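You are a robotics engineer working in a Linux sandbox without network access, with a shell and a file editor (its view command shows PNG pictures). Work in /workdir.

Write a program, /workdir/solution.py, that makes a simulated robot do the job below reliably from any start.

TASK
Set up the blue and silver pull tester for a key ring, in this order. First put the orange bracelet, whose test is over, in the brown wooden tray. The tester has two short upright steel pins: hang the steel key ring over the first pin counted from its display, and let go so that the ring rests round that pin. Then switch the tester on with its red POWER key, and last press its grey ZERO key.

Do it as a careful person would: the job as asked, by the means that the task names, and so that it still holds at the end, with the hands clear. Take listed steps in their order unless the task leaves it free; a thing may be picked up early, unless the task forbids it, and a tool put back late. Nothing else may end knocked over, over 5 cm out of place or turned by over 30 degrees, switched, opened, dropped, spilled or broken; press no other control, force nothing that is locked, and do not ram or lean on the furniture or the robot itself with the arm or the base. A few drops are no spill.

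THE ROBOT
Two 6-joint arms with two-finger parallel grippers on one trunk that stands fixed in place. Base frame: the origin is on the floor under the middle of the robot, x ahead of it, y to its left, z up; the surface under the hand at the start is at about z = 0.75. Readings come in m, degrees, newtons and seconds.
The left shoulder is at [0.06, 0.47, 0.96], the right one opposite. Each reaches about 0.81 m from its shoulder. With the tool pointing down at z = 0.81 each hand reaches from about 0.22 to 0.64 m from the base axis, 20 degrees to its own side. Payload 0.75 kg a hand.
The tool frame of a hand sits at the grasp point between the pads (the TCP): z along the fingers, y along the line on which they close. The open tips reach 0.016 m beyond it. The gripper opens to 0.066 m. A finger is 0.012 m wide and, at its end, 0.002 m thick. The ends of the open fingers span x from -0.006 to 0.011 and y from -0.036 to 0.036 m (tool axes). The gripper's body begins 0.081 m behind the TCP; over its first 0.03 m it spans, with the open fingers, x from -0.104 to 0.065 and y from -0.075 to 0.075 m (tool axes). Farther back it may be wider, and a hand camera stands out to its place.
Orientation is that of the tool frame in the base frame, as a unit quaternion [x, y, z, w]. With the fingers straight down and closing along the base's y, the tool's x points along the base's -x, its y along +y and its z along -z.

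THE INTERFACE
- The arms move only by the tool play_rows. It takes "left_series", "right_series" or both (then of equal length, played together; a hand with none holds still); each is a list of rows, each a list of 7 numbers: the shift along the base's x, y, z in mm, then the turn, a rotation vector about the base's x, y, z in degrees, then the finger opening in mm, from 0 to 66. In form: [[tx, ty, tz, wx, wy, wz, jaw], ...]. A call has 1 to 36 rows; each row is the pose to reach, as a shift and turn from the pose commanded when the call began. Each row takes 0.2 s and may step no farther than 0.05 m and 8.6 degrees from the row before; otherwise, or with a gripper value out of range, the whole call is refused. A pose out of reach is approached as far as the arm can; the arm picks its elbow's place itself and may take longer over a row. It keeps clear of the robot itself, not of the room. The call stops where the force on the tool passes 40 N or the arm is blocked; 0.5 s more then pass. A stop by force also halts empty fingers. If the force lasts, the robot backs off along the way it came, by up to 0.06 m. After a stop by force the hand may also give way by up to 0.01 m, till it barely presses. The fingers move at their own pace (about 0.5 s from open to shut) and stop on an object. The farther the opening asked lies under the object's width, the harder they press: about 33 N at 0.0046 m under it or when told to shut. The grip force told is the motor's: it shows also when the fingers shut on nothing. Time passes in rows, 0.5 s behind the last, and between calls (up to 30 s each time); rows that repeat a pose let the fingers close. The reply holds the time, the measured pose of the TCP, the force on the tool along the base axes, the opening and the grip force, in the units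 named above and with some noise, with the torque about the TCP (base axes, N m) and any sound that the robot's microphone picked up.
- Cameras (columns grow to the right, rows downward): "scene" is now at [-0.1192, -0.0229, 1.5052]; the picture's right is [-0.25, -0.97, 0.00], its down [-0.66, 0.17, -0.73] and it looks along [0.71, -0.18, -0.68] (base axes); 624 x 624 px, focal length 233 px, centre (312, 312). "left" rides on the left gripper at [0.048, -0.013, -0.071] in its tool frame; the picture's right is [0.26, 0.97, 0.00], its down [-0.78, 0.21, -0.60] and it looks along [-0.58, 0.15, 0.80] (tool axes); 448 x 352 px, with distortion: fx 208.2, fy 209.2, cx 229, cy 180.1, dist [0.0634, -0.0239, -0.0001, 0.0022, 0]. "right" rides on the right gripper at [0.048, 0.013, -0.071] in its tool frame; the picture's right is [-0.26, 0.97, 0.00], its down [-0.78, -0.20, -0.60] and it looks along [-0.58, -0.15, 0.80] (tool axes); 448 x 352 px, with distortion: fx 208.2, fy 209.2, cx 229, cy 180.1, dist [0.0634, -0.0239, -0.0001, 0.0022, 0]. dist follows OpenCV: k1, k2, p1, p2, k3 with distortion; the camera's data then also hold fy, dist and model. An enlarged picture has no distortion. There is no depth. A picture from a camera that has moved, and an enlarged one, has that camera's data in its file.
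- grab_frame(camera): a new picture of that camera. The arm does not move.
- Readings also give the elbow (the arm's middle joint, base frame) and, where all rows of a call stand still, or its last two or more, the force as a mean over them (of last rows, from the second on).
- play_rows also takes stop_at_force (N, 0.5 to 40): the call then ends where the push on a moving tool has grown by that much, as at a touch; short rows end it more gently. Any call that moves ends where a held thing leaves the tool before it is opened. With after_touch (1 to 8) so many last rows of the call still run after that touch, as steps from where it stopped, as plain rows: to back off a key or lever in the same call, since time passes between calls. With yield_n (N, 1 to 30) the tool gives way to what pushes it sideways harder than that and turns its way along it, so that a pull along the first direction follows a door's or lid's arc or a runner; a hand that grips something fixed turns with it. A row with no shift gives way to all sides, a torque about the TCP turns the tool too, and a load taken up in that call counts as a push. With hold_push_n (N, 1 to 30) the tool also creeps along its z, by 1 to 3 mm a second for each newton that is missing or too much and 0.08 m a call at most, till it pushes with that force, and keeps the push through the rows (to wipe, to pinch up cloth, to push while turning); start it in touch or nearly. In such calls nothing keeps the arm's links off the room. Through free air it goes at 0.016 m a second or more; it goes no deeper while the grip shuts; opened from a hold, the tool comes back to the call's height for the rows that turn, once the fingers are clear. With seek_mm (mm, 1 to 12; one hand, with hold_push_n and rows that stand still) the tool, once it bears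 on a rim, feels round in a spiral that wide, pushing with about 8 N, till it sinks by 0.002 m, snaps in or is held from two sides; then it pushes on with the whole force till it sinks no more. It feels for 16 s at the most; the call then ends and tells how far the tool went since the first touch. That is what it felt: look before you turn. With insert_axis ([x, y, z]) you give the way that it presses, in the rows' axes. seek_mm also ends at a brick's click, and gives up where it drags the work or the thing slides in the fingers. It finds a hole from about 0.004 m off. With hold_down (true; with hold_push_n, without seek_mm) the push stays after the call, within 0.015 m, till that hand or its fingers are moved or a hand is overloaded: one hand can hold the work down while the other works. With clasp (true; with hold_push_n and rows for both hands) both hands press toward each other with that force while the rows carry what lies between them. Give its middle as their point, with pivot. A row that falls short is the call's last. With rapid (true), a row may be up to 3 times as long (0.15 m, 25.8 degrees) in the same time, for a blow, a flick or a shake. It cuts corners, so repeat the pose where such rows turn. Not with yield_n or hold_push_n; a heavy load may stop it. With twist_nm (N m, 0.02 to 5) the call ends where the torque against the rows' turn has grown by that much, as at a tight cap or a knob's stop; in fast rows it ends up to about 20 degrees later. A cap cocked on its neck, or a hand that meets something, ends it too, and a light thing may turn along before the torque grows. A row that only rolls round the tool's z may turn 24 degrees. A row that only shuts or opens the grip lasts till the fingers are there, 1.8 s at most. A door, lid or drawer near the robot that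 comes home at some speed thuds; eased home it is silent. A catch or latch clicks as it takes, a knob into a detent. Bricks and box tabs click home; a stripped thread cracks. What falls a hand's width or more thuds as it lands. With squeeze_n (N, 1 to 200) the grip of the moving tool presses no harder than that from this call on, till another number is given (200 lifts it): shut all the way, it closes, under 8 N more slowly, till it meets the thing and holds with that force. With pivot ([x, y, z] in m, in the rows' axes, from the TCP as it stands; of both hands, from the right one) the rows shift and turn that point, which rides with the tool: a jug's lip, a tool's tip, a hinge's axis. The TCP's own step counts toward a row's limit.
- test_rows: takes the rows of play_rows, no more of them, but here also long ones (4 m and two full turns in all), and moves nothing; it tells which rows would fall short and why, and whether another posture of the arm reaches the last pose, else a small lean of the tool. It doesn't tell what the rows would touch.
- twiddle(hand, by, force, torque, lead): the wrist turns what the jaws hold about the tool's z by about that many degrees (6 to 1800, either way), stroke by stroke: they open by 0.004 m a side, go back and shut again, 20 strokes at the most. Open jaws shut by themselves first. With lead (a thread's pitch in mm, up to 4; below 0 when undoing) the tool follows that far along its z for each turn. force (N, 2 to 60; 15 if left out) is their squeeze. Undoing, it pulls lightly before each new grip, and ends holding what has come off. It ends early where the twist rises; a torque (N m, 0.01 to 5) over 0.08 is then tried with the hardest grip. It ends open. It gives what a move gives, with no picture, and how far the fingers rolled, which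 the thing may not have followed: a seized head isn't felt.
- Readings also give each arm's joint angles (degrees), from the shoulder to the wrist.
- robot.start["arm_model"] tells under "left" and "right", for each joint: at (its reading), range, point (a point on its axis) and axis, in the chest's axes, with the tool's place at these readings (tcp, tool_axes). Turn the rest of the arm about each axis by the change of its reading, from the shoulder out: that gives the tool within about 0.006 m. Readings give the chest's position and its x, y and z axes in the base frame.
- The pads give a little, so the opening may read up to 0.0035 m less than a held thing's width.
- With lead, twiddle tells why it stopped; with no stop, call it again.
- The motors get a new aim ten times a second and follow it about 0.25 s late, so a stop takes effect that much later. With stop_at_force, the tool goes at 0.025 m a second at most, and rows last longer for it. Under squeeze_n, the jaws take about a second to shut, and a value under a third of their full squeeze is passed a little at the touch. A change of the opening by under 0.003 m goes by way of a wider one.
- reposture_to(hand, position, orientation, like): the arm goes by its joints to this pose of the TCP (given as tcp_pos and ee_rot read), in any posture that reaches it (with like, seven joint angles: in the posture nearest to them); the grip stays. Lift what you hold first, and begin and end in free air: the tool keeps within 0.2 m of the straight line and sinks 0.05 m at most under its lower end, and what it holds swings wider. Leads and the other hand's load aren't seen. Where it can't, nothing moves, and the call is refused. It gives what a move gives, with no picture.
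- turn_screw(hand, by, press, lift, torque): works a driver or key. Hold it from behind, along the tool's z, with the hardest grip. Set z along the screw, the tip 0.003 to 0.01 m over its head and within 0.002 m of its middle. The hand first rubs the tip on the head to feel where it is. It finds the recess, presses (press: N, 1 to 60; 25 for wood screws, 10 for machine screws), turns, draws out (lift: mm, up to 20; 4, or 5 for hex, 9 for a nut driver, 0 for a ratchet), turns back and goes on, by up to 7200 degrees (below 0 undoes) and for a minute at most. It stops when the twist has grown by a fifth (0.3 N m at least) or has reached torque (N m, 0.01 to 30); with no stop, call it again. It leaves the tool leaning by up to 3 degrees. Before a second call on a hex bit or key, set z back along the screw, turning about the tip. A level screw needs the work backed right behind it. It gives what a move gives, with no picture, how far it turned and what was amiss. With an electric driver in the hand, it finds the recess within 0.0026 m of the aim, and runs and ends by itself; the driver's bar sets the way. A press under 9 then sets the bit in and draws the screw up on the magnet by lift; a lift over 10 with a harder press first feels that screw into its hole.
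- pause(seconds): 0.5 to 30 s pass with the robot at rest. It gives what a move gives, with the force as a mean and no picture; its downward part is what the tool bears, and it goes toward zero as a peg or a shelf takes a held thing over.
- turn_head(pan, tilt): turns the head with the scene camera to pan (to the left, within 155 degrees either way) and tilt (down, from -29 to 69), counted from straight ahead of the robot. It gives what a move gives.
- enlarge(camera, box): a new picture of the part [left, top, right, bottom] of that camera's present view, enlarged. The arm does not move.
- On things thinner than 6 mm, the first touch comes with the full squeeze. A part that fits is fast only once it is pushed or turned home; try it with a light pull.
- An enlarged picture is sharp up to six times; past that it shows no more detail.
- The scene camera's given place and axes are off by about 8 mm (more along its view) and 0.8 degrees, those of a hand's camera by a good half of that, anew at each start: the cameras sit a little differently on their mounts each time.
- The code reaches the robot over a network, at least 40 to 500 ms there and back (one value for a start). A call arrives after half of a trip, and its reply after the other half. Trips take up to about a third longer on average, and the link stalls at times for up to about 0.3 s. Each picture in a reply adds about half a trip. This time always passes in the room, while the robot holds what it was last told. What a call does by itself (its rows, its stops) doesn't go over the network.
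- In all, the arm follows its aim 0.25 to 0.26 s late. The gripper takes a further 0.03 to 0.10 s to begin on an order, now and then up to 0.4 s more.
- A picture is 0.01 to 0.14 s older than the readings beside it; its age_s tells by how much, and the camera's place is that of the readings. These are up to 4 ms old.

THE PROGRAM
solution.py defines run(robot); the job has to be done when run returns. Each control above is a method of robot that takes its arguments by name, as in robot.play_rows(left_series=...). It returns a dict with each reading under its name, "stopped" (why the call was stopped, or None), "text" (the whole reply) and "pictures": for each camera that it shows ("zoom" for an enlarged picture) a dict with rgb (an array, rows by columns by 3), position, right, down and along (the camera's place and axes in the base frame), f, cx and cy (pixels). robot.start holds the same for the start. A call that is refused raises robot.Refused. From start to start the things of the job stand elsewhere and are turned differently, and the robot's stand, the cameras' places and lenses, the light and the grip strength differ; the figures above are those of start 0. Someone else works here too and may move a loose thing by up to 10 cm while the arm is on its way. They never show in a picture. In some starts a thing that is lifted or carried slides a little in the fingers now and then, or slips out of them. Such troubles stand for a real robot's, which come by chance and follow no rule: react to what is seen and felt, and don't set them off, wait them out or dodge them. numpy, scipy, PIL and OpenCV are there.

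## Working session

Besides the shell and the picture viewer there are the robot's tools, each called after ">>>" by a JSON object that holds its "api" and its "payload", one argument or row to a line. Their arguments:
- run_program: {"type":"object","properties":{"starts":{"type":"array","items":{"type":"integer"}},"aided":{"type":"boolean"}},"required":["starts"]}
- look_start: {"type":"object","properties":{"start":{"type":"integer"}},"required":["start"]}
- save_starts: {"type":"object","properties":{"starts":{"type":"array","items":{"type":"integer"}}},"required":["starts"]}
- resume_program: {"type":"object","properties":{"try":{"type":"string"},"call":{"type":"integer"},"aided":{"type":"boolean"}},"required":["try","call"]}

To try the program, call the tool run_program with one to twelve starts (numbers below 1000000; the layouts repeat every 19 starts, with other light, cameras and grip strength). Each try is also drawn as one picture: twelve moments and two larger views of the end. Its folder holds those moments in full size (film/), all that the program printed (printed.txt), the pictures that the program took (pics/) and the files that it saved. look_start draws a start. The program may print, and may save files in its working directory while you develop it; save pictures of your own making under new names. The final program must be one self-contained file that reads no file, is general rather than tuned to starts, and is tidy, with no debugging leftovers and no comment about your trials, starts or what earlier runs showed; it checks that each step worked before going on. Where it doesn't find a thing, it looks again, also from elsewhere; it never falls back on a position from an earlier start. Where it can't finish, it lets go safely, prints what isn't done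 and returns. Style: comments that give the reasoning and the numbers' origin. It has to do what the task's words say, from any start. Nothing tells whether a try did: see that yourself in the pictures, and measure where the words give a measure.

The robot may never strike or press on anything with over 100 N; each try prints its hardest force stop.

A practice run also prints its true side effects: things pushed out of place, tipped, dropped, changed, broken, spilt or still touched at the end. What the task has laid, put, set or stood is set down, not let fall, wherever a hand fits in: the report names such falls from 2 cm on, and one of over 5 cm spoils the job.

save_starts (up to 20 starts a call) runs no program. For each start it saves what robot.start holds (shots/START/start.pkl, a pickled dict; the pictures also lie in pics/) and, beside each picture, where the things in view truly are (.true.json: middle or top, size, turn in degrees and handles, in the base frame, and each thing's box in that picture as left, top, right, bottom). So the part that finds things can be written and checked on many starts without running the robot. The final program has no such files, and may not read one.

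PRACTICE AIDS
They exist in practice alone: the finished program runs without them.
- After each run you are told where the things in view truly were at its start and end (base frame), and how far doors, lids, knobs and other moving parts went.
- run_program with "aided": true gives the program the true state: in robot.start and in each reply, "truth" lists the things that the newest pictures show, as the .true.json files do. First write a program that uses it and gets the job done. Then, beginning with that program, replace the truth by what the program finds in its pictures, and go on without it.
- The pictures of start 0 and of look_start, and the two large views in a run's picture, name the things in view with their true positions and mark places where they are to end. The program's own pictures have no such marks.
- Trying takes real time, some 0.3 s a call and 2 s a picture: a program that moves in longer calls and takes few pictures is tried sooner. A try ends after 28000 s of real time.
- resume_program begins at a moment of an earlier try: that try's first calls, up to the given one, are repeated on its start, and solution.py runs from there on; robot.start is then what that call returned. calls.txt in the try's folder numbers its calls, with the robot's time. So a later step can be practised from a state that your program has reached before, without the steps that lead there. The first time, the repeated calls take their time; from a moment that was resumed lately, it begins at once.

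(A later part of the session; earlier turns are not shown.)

```bash
cd /workdir && cat build.sh && cat src/a_core.py src/b_see.py
```

```text
#!/bin/bash
cd /workdir; cat src/a_core.py src/b_see.py src/c_arm.py src/d_job.py > solution.py
[ "$1" = dev ] && cat dev/hooks.py >> solution.py
python3 -m py_compile solution.py && wc -l solution.py
"""Set up the pull tester: bracelet into the tray, ring over the first pin, POWER, ZERO.

The ring may miss the pin by 5 mm at most, but the head camera is off by up to 20 mm on the
desk and the hands by several millimetres and degrees. So the tester, which is screwed down and
has crisp edges, serves as the common reference: a model of it is fitted to the pictures, which
corrects the head camera and each arm. Each hand camera is calibrated on its own fingertips.

Lengths are in mm and angles in degrees. Positions are in the base frame with z counted from
the desk. A hand's pose is that of the middle between the ends of its fingers, in the tool's axes.
"""
import contextlib
import itertools

import cv2
import numpy as np
from scipy import ndimage
from scipy.optimize import least_squares
from scipy.spatial.transform import Rotation

DESK = np.array([0.0, 0.0, 750.0])      # as the job states it; the tester's fit takes up the rest
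UP = np.array([0.0, 0.0, 1.0])
BENCH = np.array([450.0, 0.0, 0.0])     # the middle of what the two arms reach
ATTEMPTS = 6                            # at one step; a slip or a moved thing costs one

# The tester as boxes (x, y and z from, to) with their rough colours, measured in pictures. Its
# origin is on the desk under the first pin, x points away from its user, y toward its display.
WOOD, BLUE = (205, 150, 80), (60, 85, 115)
TESTER_PARTS = {
    "foot": ((-60, 60, -183, 137, 0, 3.7), BLUE),
    "bed": ((-50, 50, -173, 56.5, 3, 17.9), BLUE),
    "deck": ((-50, 50, -173, 56.5, 17.9, 18), (175, 175, 180)),
    "console": ((-50, 50, 56.5, 128.6, 3, 43), BLUE),       # 46 high, but its edges are rounded
    "bezel": ((6, 38, 62, 124, 45.5, 46.2), (45, 45, 45)),
    "display": ((9, 35, 65, 121, 46.2, 46.3), (165, 180, 160)),
    "POWER": ((-32, -16, 97, 121, 46, 50), (190, 50, 50)),
    "ZERO": ((-32, -16, 65, 89, 46, 50), (105, 108, 112)),
}
DECK_Z, PIN_TOP = 18.0, 46.0
# What the hands keep off: the boxes above, the two pins (12 thick, 26 apart) and the slide's knob.
OBSTACLES = np.array([box for box, _ in TESTER_PARTS.values()] + [
    (-6, 6, -7, 7, DECK_Z, PIN_TOP), (-6, 6, -33, -19, DECK_Z, PIN_TOP), (-12, 12, -130, -106, DECK_Z, 82)])
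ABOVE_DECK = OBSTACLES[OBSTACLES[:, 5] > DECK_Z]

# The fingers' ends are 10 wide and lie 16 beyond the TCP, 4.5 toward the camera. FINGER is the
# outline of one as the hand camera sees it, with y counted outward from its pad.
TIP = np.array([4.5, 0.0, 16.0])
FINGER = np.array([[13.5, 80, -42], [13.5, 20, -42], [5, 1.5, 0], [5, 0, 0], [-5, 0, 0],
                   [-26, 5.4, -60], [-26, 5.4, -86], [-26, 80, -86]])
# The rest of the hand as boxes: the camera, and the gripper's body as the job gives it.
HAND = [(32, 58, -26, 26, -100, -74), (-108, 60, -75, 75, -130, -97)]
WRIST = 216.0       # from the wrist to the fingertips, by the arm's model
REACH = 720.0       # from the shoulder, as seen from above, with the hand at its greatest lean
# Friction lets each joint trail its command. These are four fifths of the measured trail, so
# that making up for it does not overshoot.
TRAIL = np.array([0.13, 0.9, 0.4, 0.1, 0.25, 0.1])


class Trouble(Exception):
    """A step did not work; the text says what was seen or felt."""


# ---------------------------------------------------------------------------------- geometry

class Pose:
    """A rigid motion: call it on points, multiply it to chain."""

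    def __init__(self, axes, at):
        self.axes, self.at = np.asarray(axes, float), np.asarray(at, float)

    def __call__(self, points):
        return np.asarray(points) @ self.axes.T + self.at

    def __mul__(self, other):
        return Pose(self.axes @ other.axes, self(other.at))

    def inverse(self):
        return Pose(self.axes.T, -self.at @ self.axes)

    def shifted(self, by):
        return Pose(self.axes, self.at + by)

    def at_height(self, z):
        return Pose(self.axes, [*self.at[:2], z])


def turn(vector):
    return Rotation.from_rotvec(vector, degrees=True).as_matrix()


def turn_between(old, new):
    return Rotation.from_matrix(new @ old.T).as_rotvec(degrees=True)


def bearing(vector):
    return np.degrees(np.arctan2(vector[1], vector[0]))


def wrapped(angle):
    return (angle + 180) % 360 - 180


def apart(a, b):
    """Distance as seen from above."""
    return np.linalg.norm((np.asarray(a) - b)[..., :2], axis=-1)


def hand_axes(heading, lean):
    """Fingers that point down and by lean toward heading, close level, with the camera behind."""
    return turn(UP * heading) @ turn([0, 180 - lean, 0])


def sole(lean):
    """How far the lower corner of a leaning finger's end lies under its middle."""
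    return 5 * np.sin(np.radians(lean))


def grid(half_x, half_y, step):
    """Level points round the origin, as rows (x) by columns (y) by 3."""
    x, y = (np.arange(-int(half / step), int(half / step) + 1) * step for half in (half_x, half_y))
    return np.stack([*np.meshgrid(x, y, indexing="ij"), np.zeros((len(x), len(y)))], -1)


# ---------------------------------------------------------------------------------- pictures

class View:
    """A picture without distortion, and its camera's pose. What is not seen reads as NaN."""

    def __init__(self, picture, pose=None):
        self.rgb = np.array(picture["rgb"], np.float32)
        self.focal = picture["f"]
        self.centre = np.array([picture["cx"], picture["cy"]]) - 0.5
        axes = Rotation.from_matrix(np.c_[picture["right"], picture["down"], picture["along"]])
        self.pose = pose or Pose(axes.as_matrix(), np.array(picture["position"]) * 1000 - DESK)

    def pixels(self, points):
        local = self.pose.inverse()(points)
        return local[..., :2] / np.maximum(local[..., 2:], 1.0) * self.focal + self.centre

    def rays(self, pixels):
        flat = (pixels - self.centre) / self.focal
        return np.concatenate([flat, np.ones_like(flat[..., :1])], -1) @ self.pose.axes.T

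    def read(self, pixels):
        return cv2.remap(self.rgb, np.clip(pixels, -9, 9999).astype(np.float32), None,
                         cv2.INTER_LINEAR, borderValue=(np.nan,) * 3)

    def colours(self, points):
        return self.read(self.pixels(points))

    def blank(self, place, boxes):
        """Take the boxes of a thing at a place out of the picture."""
        for box in boxes:
            corners = self.pixels(place(list(itertools.product(*np.reshape(box, (3, 2))))))
            cv2.fillConvexPoly(self.rgb, cv2.convexHull(np.int32(np.round(corners))), (np.nan,) * 3)
        return self

    def against_wood(self, points):
        """The points' tints less those of the wood in this picture, which cancels its colour cast."""
        red, yellow, light = everywhere = tints(self.rgb[::4, ::4])
        wood = (red + yellow > 0.4) & (light > 4)
        return [tint - (np.median(all_over[wood]) if wood.any() else 0)
                for tint, all_over in zip(tints(self.colours(points)), everywhere)]


def tints(rgb):
    """log(red / green), log(green / blue) and log(green): brightness leaves the first two alone."""
    red, green, blue = np.moveaxis(np.log(rgb + 8), -1, 0)
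    return red - green, green - blue, green


def best_match(image, template):
    """How well the template fits at best, and how many rows and columns off the middle."""
    scores = cv2.matchTemplate(np.float32(image), np.float32(template), cv2.TM_CCOEFF_NORMED)
    best = np.unravel_index(scores.argmax(), scores.shape)
    return scores[best], np.array(best) - np.array(scores.shape) // 2


class Model:
    """A thing made of coloured boxes that stands on the desk, to be fitted to pictures."""

    def __init__(self, parts):
        boxes = np.array([box for box, _ in parts], float)
        self.low, self.high = boxes[:, 0::2], boxes[:, 1::2]
        self.paint = np.array([colour for _, colour in parts] + [WOOD], float)
        points, tangents = [], []
        for low, high in zip(self.low, self.high):
            for axis in np.nonzero(high - low > 9)[0]:
                for sides in ((0, 0, 0), (0, 0, 1), (0, 1, 0), (0, 1, 1)):
                    corner = np.where(np.roll(sides, axis), high, low)
                    for run in np.arange(2.5, (high - low)[axis] - 2, 2.5):
                        points.append(corner + np.eye(3)[axis] * run)
                        tangents.append(np.eye(3)[axis])
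        self.points, self.tangents = np.array(points), np.array(tangents)

    def cast(self, place, eye, rays):
        """The colour that each ray meets, and after how many of its lengths."""
        eye, rays = place.inverse()(eye), (rays @ place.axes)[..., None, :] + 1e-12
        one, two = (self.low - eye) / rays, (self.high - eye) / rays
        enter, leave = np.minimum(one, two).max(-1), np.maximum(one, two).min(-1)
        enter = np.where((enter <= leave) & (enter > 0), enter, np.inf)
        depth = enter.min(-1)
        return self.paint[np.where(np.isfinite(depth), enter.argmin(-1), -1)], depth

    def match(self, view, place, middle, half, search, step):
        """Slide the model's look round its point middle over the view: (score, level shift)."""
        def contrast(rgb):
            red, yellow, light = tints(np.where(np.isnan(rgb), 100, rgb))
            return np.dstack([2 * red, 2 * yellow, light])

        eye, middle = view.pose.at, place(middle)
        look, _ = self.cast(place, eye, grid(half, half, step) + middle - eye)
        seen = view.colours(grid(half + search, half + search, step) + middle)
        score, offset = best_match(contrast(seen), contrast(look))
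        return score, np.array([*offset, 0]) * step

    def edges(self, view, place, reach):
        """Seek the visible edges within reach pixels: points, normals, pixels found, how many sought."""
        points = place(self.points)
        pixels = view.pixels(points)
        along = view.pixels(place(self.points + self.tangents)) - pixels
        normals = along[:, ::-1] * [-1, 1] / (np.linalg.norm(along, axis=1, keepdims=True) + 1e-9)
        casts = [self.cast(place, view.pose.at, view.rays(pixels + normals * side))
                 for side in (-2, -0.3, 0, 0.3, 2)]
        (far_a, _), (near_a, _), (_, depth), (near_b, _), (far_b, _) = casts
        steps = np.arange(-reach - 1.5, reach + 1.6, 0.5)
        across = view.read(pixels[:, None] + normals[:, None] * steps[:, None])
        # An edge is of use if nothing hides it and it parts two colours, each 2 pixels wide.
        use = ((depth > view.pose.inverse()(points)[:, 2] - 0.5) & np.isfinite(across).all((1, 2))
               & (far_a == near_a).all(1) & (far_b == near_b).all(1) & (near_a != near_b).any(1))
        points, pixels, normals, across = points[use], pixels[use], normals[use], across[use]
        expected = (near_b - near_a)[use]
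        size = np.linalg.norm(expected, axis=1)
        change, steps = across[:, 4:] - across[:, :-4], steps[2:-2]
        right = np.einsum("nkc,nc->nk", change, expected / size[:, None])
        strength = right - 0.7 * np.sqrt(np.maximum((change ** 2).sum(-1) - right ** 2, 0))
        peak = (strength * np.exp(-0.5 * (steps / reach) ** 2))[:, 1:-1].argmax(1) + 1
        before, top, after = (strength[np.arange(len(peak)), peak + k] for k in (-1, 0, 1))
        between = 0.25 * (before - after) / np.minimum(before - 2 * top + after, -1e-6)
        found = pixels + normals * (steps[peak] + np.clip(between, -0.5, 0.5))[:, None]
        clear = top > 0.12 * size
        return points[clear], normals[clear], found[clear], len(points)

    def fit(self, view, arrange, spread, reaches):
        """Find the numbers that lay the model's edges on the picture's: (numbers, share that fit).

        arrange(numbers) gives the camera's pose and the model's place; spread tells how far from
        zero each number is likely to be.
        """
        def misses(numbers):
            view.pose, moved = arrange(numbers)
            return ((view.pixels(moved(local)) - found) * normals).sum(1)

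        def costs(numbers):
            # Errors run alike along an edge, so all points count as 30, each good to 0.4 pixels.
            miss, scale = misses(numbers), reach / 4
            robust = np.sign(miss) * scale * np.sqrt(np.log1p((miss / scale) ** 2))
            return np.r_[robust * np.sqrt(30 / len(miss)) / 0.4, numbers / spread]

        numbers = np.zeros(len(spread))
        for reach in reaches:
            view.pose, place = arrange(numbers)
            points, normals, found, sought = self.edges(view, place, reach)
            if len(points) < 60:
                return numbers, 0.0
            local = place.inverse()(points)
            numbers = least_squares(costs, numbers, method="lm", x_scale=spread, max_nfev=150).x
        return numbers, (np.abs(misses(numbers)) < 1).sum() / sought


TESTER = Model(list(TESTER_PARTS.values()))


def top_of(part):
    x0, x1, y0, y1, _, z1 = TESTER_PARTS[part][0]
    return np.array([(x0 + x1) / 2, (y0 + y1) / 2, z1])



BROWN = (105, 75, 55)
# The tray is 220 by 200 by 25, less its rounded edges.
TRAY = Model([(box, BROWN) for box in (
    (-110, 110, -99, 99, 3, 4), (-110, -106, -99, 99, 3, 22), (106, 110, -99, 99, 3, 22),
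    (-110, 110, -99, -96, 3, 22), (-110, 110, 96, 99, 3, 22))])
TRAY_FLOOR = np.array([105.0, 95.0, 4.0])       # half length, half width, height


class Loop:
    """A ring-shaped thing, known by a band of its shade with none of it gap mm to either side."""

    def __init__(self, name, radius, gap, heights, widths, shade):
        self.name, self.radius, self.gap, self.heights, self.shade = name, radius, gap, heights, shade
        self.widths = widths        # the least and most that the fingers read when they hold it

    def find(self, view, near, search):
        """The best place for it within search mm of a point on its support: (score 0..1, centre)."""
        step = max(self.gap / 12, min(search / 150, self.gap / 4))
        pad = int((self.radius + self.gap) / step) + 1
        points = grid(search + pad * step, search + pad * step, step) + near
        # Seen at a slant, only the thing's footprint has its shade at all of its heights.
        shade = np.min([self.shade(*view.against_wood(points + UP * z)) for z in self.heights], 0)
        seen = np.isfinite(shade)
        total, weight = (cv2.GaussianBlur(np.float32(image), (0, 0), 0.2 * self.gap / step)
                         for image in (np.where(seen, shade, 0), seen))
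        shade, size = np.where(seen, total / (weight + 1e-6), np.nan), len(points) - 2 * pad
        scores = np.zeros((size, size), np.float32)
        for angle in np.radians(np.arange(0, 360, 15)):
            radii = self.radius + self.gap * np.array([-1, 0, 1])
            corners = np.int32(np.round(np.outer(radii, [np.cos(angle), np.sin(angle)]) / step)) + pad
            inside, band, outside = (shade[i:i + size, j:j + size] for i, j in corners)
            # A hidden stretch counts a little, so that a half-hidden loop is still found.
            scores += np.nan_to_num(np.tanh(2 * (band - np.fmax(inside, outside))), nan=0.2) / 24
        best = np.unravel_index(scores.argmax(), scores.shape)
        return scores[best], points[best[0] + pad, best[1] + pad]


# Against the wood, log(red / green) is 0.4 higher on the bracelet, log(red / blue) 0.9 lower on steel.
BRACELET = Loop("bracelet", 33, 17, (5, 15), (3, 20),
                lambda red, yellow, light: np.clip(red / 0.15 - 0.8, 0, 1) * np.clip(yellow / 0.2 + 2.5, 0, 1))
RING = Loop("ring", 14.7, 6, (3.3,), (25, 34), lambda red, yellow, light: np.maximum(-(red + yellow) / 0.4, 0))
# On the steel deck the ring has no colour of its own, but its glints and dark rims make steep slopes.
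RING_BY_GLINT = Loop("ring", 14.7, 6, (2,), (25, 34),
                    lambda red, yellow, light: np.minimum(np.hypot(*np.gradient(light)) / 0.1, 1))
SEEN = 0.45     # a loop in plain view scores over 0.6, anything else under 0.4


class Head:
    """The head with its camera."""

    def __init__(self, robot):
        self.robot = robot
        self.mount = Pose(np.eye(3), np.zeros(3))       # from the camera's given pose to its true one
        self.whole = None

    def turn(self, pan, tilt):
        self.robot.turn_head(pan=pan, tilt=tilt)
        self.whole = View(self.robot.grab_frame(camera="scene")["pictures"]["scene"])

    def look(self, point, half):
        """An enlarged picture of what lies within about half mm of a point."""
        size = self.whole.rgb.shape[0]
        depth = self.whole.pose.inverse()(point)[2]
        reach = np.clip(half * self.whole.focal / depth, size / 14, size / 2)
        middle = np.clip(self.whole.pixels(point), reach, size - reach)
        box = [int(number) for number in (*(middle - reach), *(middle + reach))]
        view = View(self.robot.enlarge(camera="scene", box=box)["pictures"]["zoom"])
        view.pose = view.pose * self.mount
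        return view

    def search(self, model, middle, half, turns):
        """Where on the desk the model's part round its point middle matches best."""
        view, matches = self.look(BENCH, 520), []
        for axes in turn(np.outer(turns, UP)):
            place = Pose(axes, BENCH - axes @ middle * [1, 1, 0])
            score, shift = model.match(view, place, middle, half, 480, half / 24)
            matches.append((score, place.shifted(shift)))
        return max(matches, key=lambda match: match[0])[1]

    def find_tester(self):
        """The tester's place. Its known size and level stand also correct the camera's pose."""
        def arrange(numbers):
            return (given * Pose(turn(numbers[3:6]), numbers[:3]),
                    place * Pose(turn(UP * numbers[8]), [*numbers[6:8], 0]))

        place = self.search(TESTER, np.array([0, 80, 30]), 85, np.arange(-90, 91, 10))
        view = self.look(place([0, -20, 20]), 190)
        given = view.pose
        numbers, share = TESTER.fit(view, arrange, np.array([8, 8, 12, 0.8, 0.8, 0.8, 25, 25, 6]),
                                    (12, 8, 6, 4, 3, 2, 2))
        if share < 0.6:
            raise Trouble("the tester is not seen")
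        camera, tester = arrange(numbers)
        self.mount = self.mount * given.inverse() * camera
        return tester

    def find_tray(self):
        """The tray's place, and a picture of it."""
        def arrange(numbers):
            return view.pose, place * Pose(turn(UP * numbers[2]), [*numbers[:2], 0])

        place = self.search(TRAY, UP * 10, 150, np.arange(-90, 90, 10))
        view = self.look(place.at, 165)
        numbers, share = TRAY.fit(view, arrange, np.array([15, 15, 6]), (16, 10, 6, 4))
        if share < 0.25:
            raise Trouble("the tray is not seen")
        return arrange(numbers)[1], view

    def tray_stays(self, tray):
        """Whether the tray's far left corner, which the right hand does not hide, is where it was."""
        corners = [np.array([x, y, 10]) for x in (-85, 85) for y in (-75, 75)]
        corner = max(corners, key=lambda one: tray(one).sum())
        score, shift = TRAY.match(self.look(tray.at, 200), tray, corner, 60, 30, 2)
        return score > 0.55 and np.linalg.norm(shift) < 14      # the corner scores 0.8


def free_spot(view, tray, reached_from):
    """The nearest place on the tray's floor with room for the bracelet, or else the roomiest."""
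    step = 1.5
    points = tray(grid(*TRAY_FLOOR[:2], step) + UP * TRAY_FLOOR[2])
    shades = np.dstack([cv2.GaussianBlur(tint, (0, 0), 1) for tint in tints(view.colours(points))])
    # The floor's grain and shadows stay within these differences from its middle colour.
    bare = (np.abs(shades - np.nanmedian(shades, (0, 1))) < [0.2, 0.25, 0.9]).all(-1)
    room = ndimage.distance_transform_edt(np.pad(~ndimage.binary_opening(~bare), 1))[1:-1, 1:-1] * step
    room[apart(points, reached_from) > REACH] = 0
    roomy = points[room >= min(room.max(), 48)]     # the bracelet's longer half is 41
    return roomy[apart(roomy, reached_from).argmin()]
```

```bash
cd /workdir && cat src/c_arm.py
```

```text
# -------------------------------------------------------------------------------------- arms

class Chain:
    """An arm's kinematics, from the robot's own model of it."""

    def __init__(self, start, side):
        model = start["arm_model"][side]
        chest = Pose(np.transpose(start["chest axes"]), np.array(start["chest position"]) * 1000 - DESK)
        self.real = np.linalg.norm(model["axis"], axis=1) > 0.5      # one listed joint is a dummy
        self.angles = np.array(model["at"])[self.real]
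        self.limits = np.array(model["range"])[self.real].T
        self.points = chest(np.array(model["point"]) * 1000)[self.real]
        self.axes = (np.array(model["axis"]) @ chest.axes.T)[self.real]
        axes = Rotation.from_matrix(np.transpose(model["tool_axes"])).as_matrix()
        self.tip = chest * Pose(axes, np.array(model["tcp"]) * 1000 + axes @ TIP)
        self.shoulder = self.points[1]

    def forward(self, angles):
        """The hand's pose, and its shift and turn for a degree at each joint."""
        link, axes, points = Pose(np.eye(3), np.zeros(3)), [], []
        for axis, point, turned in zip(self.axes, self.points,
                                       turn(self.axes * (angles - self.angles)[:, None])):
            axes.append(link.axes @ axis)
            points.append(link(point))
            link = link * Pose(turned, point - turned @ point)
        pose = link * self.tip
        return pose, np.c_[np.radians(np.cross(axes, pose.at - points)), axes].T

    def solve(self, goal, angles):
        """The joint angles for a pose, by damped Newton steps from the given ones."""
        for _ in range(25):
            pose, rates = self.forward(angles)
            error = np.r_[goal.at - pose.at, turn_between(pose.axes, goal.axes)]
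            if np.abs(error).max() < 0.01:
                break
            step = np.linalg.solve(rates.T @ rates + 0.003 * np.eye(6), rates.T @ error)
            angles = np.clip(angles + step * min(1, 20 / np.abs(step).max()), *self.limits)
        return angles


class Arm:
    """One arm with its gripper and camera. Its poses are true ones, as far as they are known."""

    def __init__(self, robot, side):
        self.robot, self.side = robot, side
        self.chain = Chain(robot.start, side)
        self.inward = -np.sign(self.chain.shoulder[1])      # the way to turn toward the other arm
        self.jaw = 66.0                                     # the opening that the next rows ask for
        self.trail = np.zeros(6)                            # each joint's command minus its reading
        self.sightings = []                                 # joint readings, each with the true pose
        self.offsets = np.zeros(6)                          # each joint's true angle minus its reading
        self.rest = Pose(np.eye(3), np.zeros(3))            # the turn and shift that they don't explain
        self.take(robot.start)
        self.mount = self.pose.inverse() * View(robot.start["pictures"][side]).pose

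    def take(self, reply):
        axes = Rotation.from_quat(reply[self.side + "_ee_rot"]).as_matrix()
        read = Pose(axes, np.array(reply[self.side + "_tcp_pos"]) * 1000 - DESK + axes @ TIP)
        # The pose is read to 0.1 mm, the angles only to 0.1 degrees, which is 1 mm at the hand.
        self.angles = self.chain.solve(read, np.array(reply[self.side + "_joint angles"])[self.chain.real])
        self.width = reply[self.side + "_gripper_width"] * 1000
        self.upward_force = reply[self.side + "_force"][2]
        self.heard = str(reply.get("heard"))

    def pose_at(self, angles):
        bent = self.chain.forward(angles + self.offsets)[0]
        return Pose(self.rest.axes @ bent.axes, bent.at + self.rest.at)

    def angles_for(self, pose, near):
        bent = Pose(self.rest.axes.T @ pose.axes, pose.at - self.rest.at)
        return self.chain.solve(bent, near + self.offsets) - self.offsets

    @property
    def pose(self):
        return self.pose_at(self.angles)

    @property
    def stretched(self):
        """Whether the elbow is so straight that friction can read as the 40 N that stop a call."""
        return self.angles[2] < 48

    def outward(self, point):
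        """The heading from the shoulder to a point."""
        return bearing(point - self.chain.shoulder)

    def lean_for(self, point):
        """The lean that keeps the elbow bent at a point.

        With the wrist over 550 from the shoulder, friction alone reads nearly as much as the 40 N
        that stop a call. Past 40 degrees the camera would come too near the desk.
        """
        beyond = apart(point, self.chain.shoulder) - 540
        return float(np.clip(np.degrees(np.arcsin(np.clip(beyond / WRIST, 0, 1))), 15, 42))

    def lookouts(self):
        """Poses from which the camera looks down on the desk between the robot and the tester."""
        return [Pose(hand_axes(60 * self.inward, -12), [290, y * self.inward, 130]) for y in (-200, -70, -340, -480)]

    def plan(self, goals, step):
        """Joint angles along straight lines through the goals, each with the trail to lead them by.

        A joint that changes direction stands still until its command has crossed twice its
        trail, which is 20 mm at the hand for the shoulder. So the lead changes sides quickly.
        """
        angles, trail, start, plan = self.angles, self.trail, self.pose, []
        for goal in goals:
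            shift, swing = goal.at - start.at, turn_between(start.axes, goal.axes)
            # 4.5 degrees of the 8.6 that a row may turn leave room for the lead to change sides.
            count = int(max(np.linalg.norm(shift) / step, np.linalg.norm(swing) / 4.5)) + 1
            for share in np.arange(1, count + 1) / count:
                on_line = Pose(turn(swing * share) @ start.axes, start.at + shift * share)
                angles, earlier = self.angles_for(on_line, angles), angles
                trail = np.clip(trail + 15 * (angles - earlier), np.minimum(trail, -TRAIL), np.maximum(trail, TRAIL))
                plan.append((angles, trail))
            start = goal
        return plan

    def row(self, angles):
        """The row that commands these joint angles."""
        origin, aim = self.chain.forward(self.angles + self.trail)[0], self.chain.forward(angles)[0]
        return np.r_[aim.at - origin.at, turn_between(origin.axes, aim.axes), self.jaw]

    def manages(self, goals, tester, support, margin):
        """Whether the hand gets through the goals at ease, clear of all that is higher than support."""
        boxes = [np.mgrid[x0:x1:12j, y0:y1:12j, z0:z1:3j].reshape(3, -1).T for x0, x1, y0, y1, z0, z1 in HAND]
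        finger = np.linspace(FINGER[[2, 4]], FINGER[[1, 5]], 9).reshape(-1, 3) + [0, self.jaw / 2, 0]
        hand = np.vstack([*boxes, finger, finger * [1, -1, 1]])
        obstacles = OBSTACLES[OBSTACLES[:, 5] > support + 1]
        plan = [angles for angles, _ in self.plan(goals, 20)]
        for angles in plan:
            points = (tester.inverse() * self.pose_at(angles))(hand)[:, None]
            gaps = np.maximum(obstacles[:, 0::2] - points, points - obstacles[:, 1::2]).max(-1)
            # With its elbow or its wrist nearly straight, the arm cannot follow a line.
            if gaps.min() < 4 or min(angles[2] - 25, angles[4] - 15, np.abs(self.chain.limits - angles).min() - 3) < 0:
                return False
        # The robot knows its own body best. Corrections and the lead take the command nearer and lower.
        rows = np.array([self.row(angles) for angles in plan[::len(plan) // 36 + 1]])
        rows[:, :3] -= [margin / 2, 0, margin]
        return "fall short" not in self.robot.test_rows(**{self.side + "_series": rows.tolist()})["text"]

    def play(self, rows):
        series = [np.r_[np.zeros(6), self.jaw]]
        for row in rows:
            # A row may step 50 mm and 8.6 degrees; a longer one is split.
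            step = row - series[-1]
            count = int(max(np.linalg.norm(step[:3]) / 49, np.linalg.norm(step[3:6]) / 8.4)) + 1
            series += list(np.linspace(series[-1], row, count + 1)[1:])
        reply = self.robot.play_rows(**{self.side + "_series": np.array(series[1:]).tolist()})
        self.take(reply)
        if reply["stopped"]:
            self.trail = np.zeros(6)
            raise Trouble(reply["stopped"])

    def move(self, goal, step=22):
        """One go along a straight line. A call has 36 rows at most, and the last lets the arm settle."""
        for _ in range(4):
            plan, before = self.plan([goal], step), self.angles
            rows = [self.row(angles + trail) for angles, trail in plan[:30]]
            self.play(rows + rows[-1:])
            angles, trail = plan[:30][-1]
            # A joint that stood still has stored the step that it was to make.
            stood = (np.abs(self.angles - before) < 0.12) & (len(plan) == 1)
            self.trail = np.where(stood, np.clip(trail + angles - self.angles, -2 * TRAIL, 2 * TRAIL),
                                  np.clip(trail, -TRAIL, TRAIL))
            if len(plan) <= 30:
                return

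    def settle(self, goal, within):
        """Move, and correct until the readings are within so many mm of the goal, or twice that in height."""
        for _ in range(6):
            self.move(goal, step=15)
            off = np.linalg.norm((self.pose.at - goal.at) * [1, 1, 0.5])
            if off < within and np.linalg.norm(turn_between(self.pose.axes, goal.axes)) < 0.5 * within:
                return
        if off > within + 4:
            raise Trouble(f"the {self.side} hand stays {off:.0f} mm from its aim")

    def travel(self, goal):
        """Go to a pose over the top of the tester, whose knob is 82 high."""
        if self.stretched:
            # Raising the shoulder and bending the elbow one after the other halves that reading.
            for step in ([0, -2, 0, 0, 0, 0], [0, 0, 2.5, 0, 0, 0]):
                self.play([self.row(self.angles + np.multiply(step, count)) for count in range(1, 10)])
                self.trail = np.sign(step) * TRAIL
        if self.pose.at[2] < 100:
            self.settle(self.pose.at_height(120), 10)
        if goal.at[2] < 100:
            self.move(goal.at_height(120))
        self.move(goal)

    def park(self):
        """Leave the head camera a free view of the desk."""
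        aside = Pose(hand_axes(0, 0), self.chain.shoulder + [240, -90 * self.inward, 90])
        if apart(self.pose.at, aside.at) > 40:
            self.travel(aside)

    def push(self, by):
        """Lower the command and correct nothing, so that no joint turns back and the push only grows."""
        self.play([[0, 0, -by, 0, 0, 0, self.jaw]] * 2)

    def touch_down(self, goal, beyond):
        """Sink in short steps until something bears the hand, or it is beyond mm under the goal.

        Gives the height left. Friction reads as 3 to 8 N on the way down, so a touch is known by the
        hand falling behind its steps while the force grows past what it read in free air.
        """
        free_force, behind = 5.0, 0.0
        height = self.pose.at[2] - goal.at[2]
        for _ in range(40):
            stride = np.clip(height / 2.5, 2, 5)
            if behind or self.stretched:
                self.push(stride)
            else:
                self.move(goal.shifted(UP * (height - stride)))
            sunk = height + goal.at[2] - self.pose.at[2]
            height -= sunk
            behind = behind + stride - sunk if sunk < stride / 2 else 0.0
            if not behind:
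                free_force = np.clip(self.upward_force, free_force, 9)
            # Where a touch is due, less proof will do. Friction alone can hold the hand back by 25 mm.
            if height < -beyond or self.upward_force > free_force + (3 if height < 5 else 6) or behind > 30:
                break
        # Fingers that slide on a surface under load can set off the 40 N stop, so the touch is
        # eased to 8 N. The arm gives 2.5 N for each mm at most.
        if self.upward_force > 9:
            self.push((8 - self.upward_force) / 2.5)
        return height

    def grip(self, jaw):
        self.jaw = float(jaw)
        self.play([[0, 0, 0, 0, 0, 0, self.jaw]] * 4)

    def finger_mask(self, view, pose):
        mask = np.zeros(view.rgb.shape[:2], np.uint8)
        for side in (1, -1):
            outline = view.pixels(pose((FINGER + [0, self.width / 2, 0]) * [1, side, 1]))
            cv2.fillPoly(mask, [np.int32(np.round(outline * 16))], 255, cv2.LINE_AA, 4)
        return mask

    def picture(self, box):
        reply = self.robot.enlarge(camera=self.side, box=list(box))
        return View(reply["pictures"]["zoom"], self.pose * self.mount)

    def look(self, box=(0, 0, 448, 352)):
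        """A picture of the hand camera, with the fingers blanked out."""
        view = self.picture(box)
        view.rgb[ndimage.binary_dilation(self.finger_mask(view, self.pose), iterations=2)] = np.nan
        return view

    def find_mount(self):
        """Shift the camera on its mount until both fingertips are drawn where they are seen.

        Its turn on the mount is under half a degree, which the shift takes up near the fingers.
        """
        view, pose = self.picture((100, 45, 356, 246)), self.pose
        tips = pose([[0, self.width / 2, 0], [0, -self.width / 2, 0]])
        seen, mount = np.log(cv2.GaussianBlur(view.rgb[..., 0], (0, 0), 0.7) + 40), self.mount

        def misses(place):
            view.pose = pose * Pose(mount.axes, place)
            return (view.pixels(tips) - found).ravel()

        for reach in (55, 4):       # 55 pixels are 15 mm, three times the stated error
            drawn, found, worst = 255 - self.finger_mask(view, pose), [], 1.0
            for tip in view.pixels(tips):
                score, offset = best_match(cv2.getRectSubPix(seen, (57 + 2 * reach,) * 2, tuple(tip)),
                                           cv2.getRectSubPix(drawn, (57, 57), tuple(tip)))
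                found.append(tip + offset[::-1])
                worst = min(worst, score)
            mount = Pose(mount.axes, least_squares(misses, mount.at).x)
        if worst < 0.85 or np.abs(misses(mount.at)).max() > 3:
            return False
        self.mount = mount
        return True

    def locate(self, tester):
        """Learn the arm's error from how its camera sees the tester; tells whether that worked."""
        view, pose = self.look(), self.pose
        # The stated error is some mm and up to 6 degrees. One sighting leaves 4 mm and 1 degree of it.
        spread, reaches = np.repeat([4.0, 1.0], 3), (10, 6, 4, 3, 2)
        if not self.sightings:
            spread, reaches = np.repeat([20.0, 5.0], 3), (10, 8, 6, 4, 3, 2, 2)
            pose = pose.shifted(-TESTER.match(view, tester, top_of("console"), 58, 52, 1.5)[1])

        def moved(numbers):
            return Pose(turn(numbers[3:]) @ pose.axes, pose.at + numbers[:3])

        numbers, share = TESTER.fit(view, lambda n: (moved(n) * self.mount, tester), spread, reaches)
        if share < 0.7 or np.abs(numbers / spread).max() > 3.5:
            return False
        self.learn(moved(numbers))
        return True

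    def learn(self, true):
        """Put the error down to offsets of the joints, so that it carries over to other postures."""
        def costs(numbers):
            # A sighting is good to 1.7 mm and 0.4 degrees. The light wrist joints are off the most,
            # and the last three numbers are the head camera's error in placing the tester.
            misses = [numbers / [1, 1, 1.2, 2.5, 2.5, 2.2, 8, 8, 1]]
            for angles, seen in self.sightings:
                bent = self.chain.forward(angles + numbers[:6])[0]
                misses += [(bent.at + numbers[6:] - seen.at) / 1.7, turn_between(seen.axes, bent.axes) / 0.4]
            return np.concatenate(misses)

        self.sightings.append((self.angles, true))
        self.offsets = least_squares(costs, np.zeros(9), method="lm").x[:6]
        bent = self.chain.forward(self.angles + self.offsets)[0]
        self.rest = Pose(true.axes @ bent.axes.T, true.at - bent.at)
```

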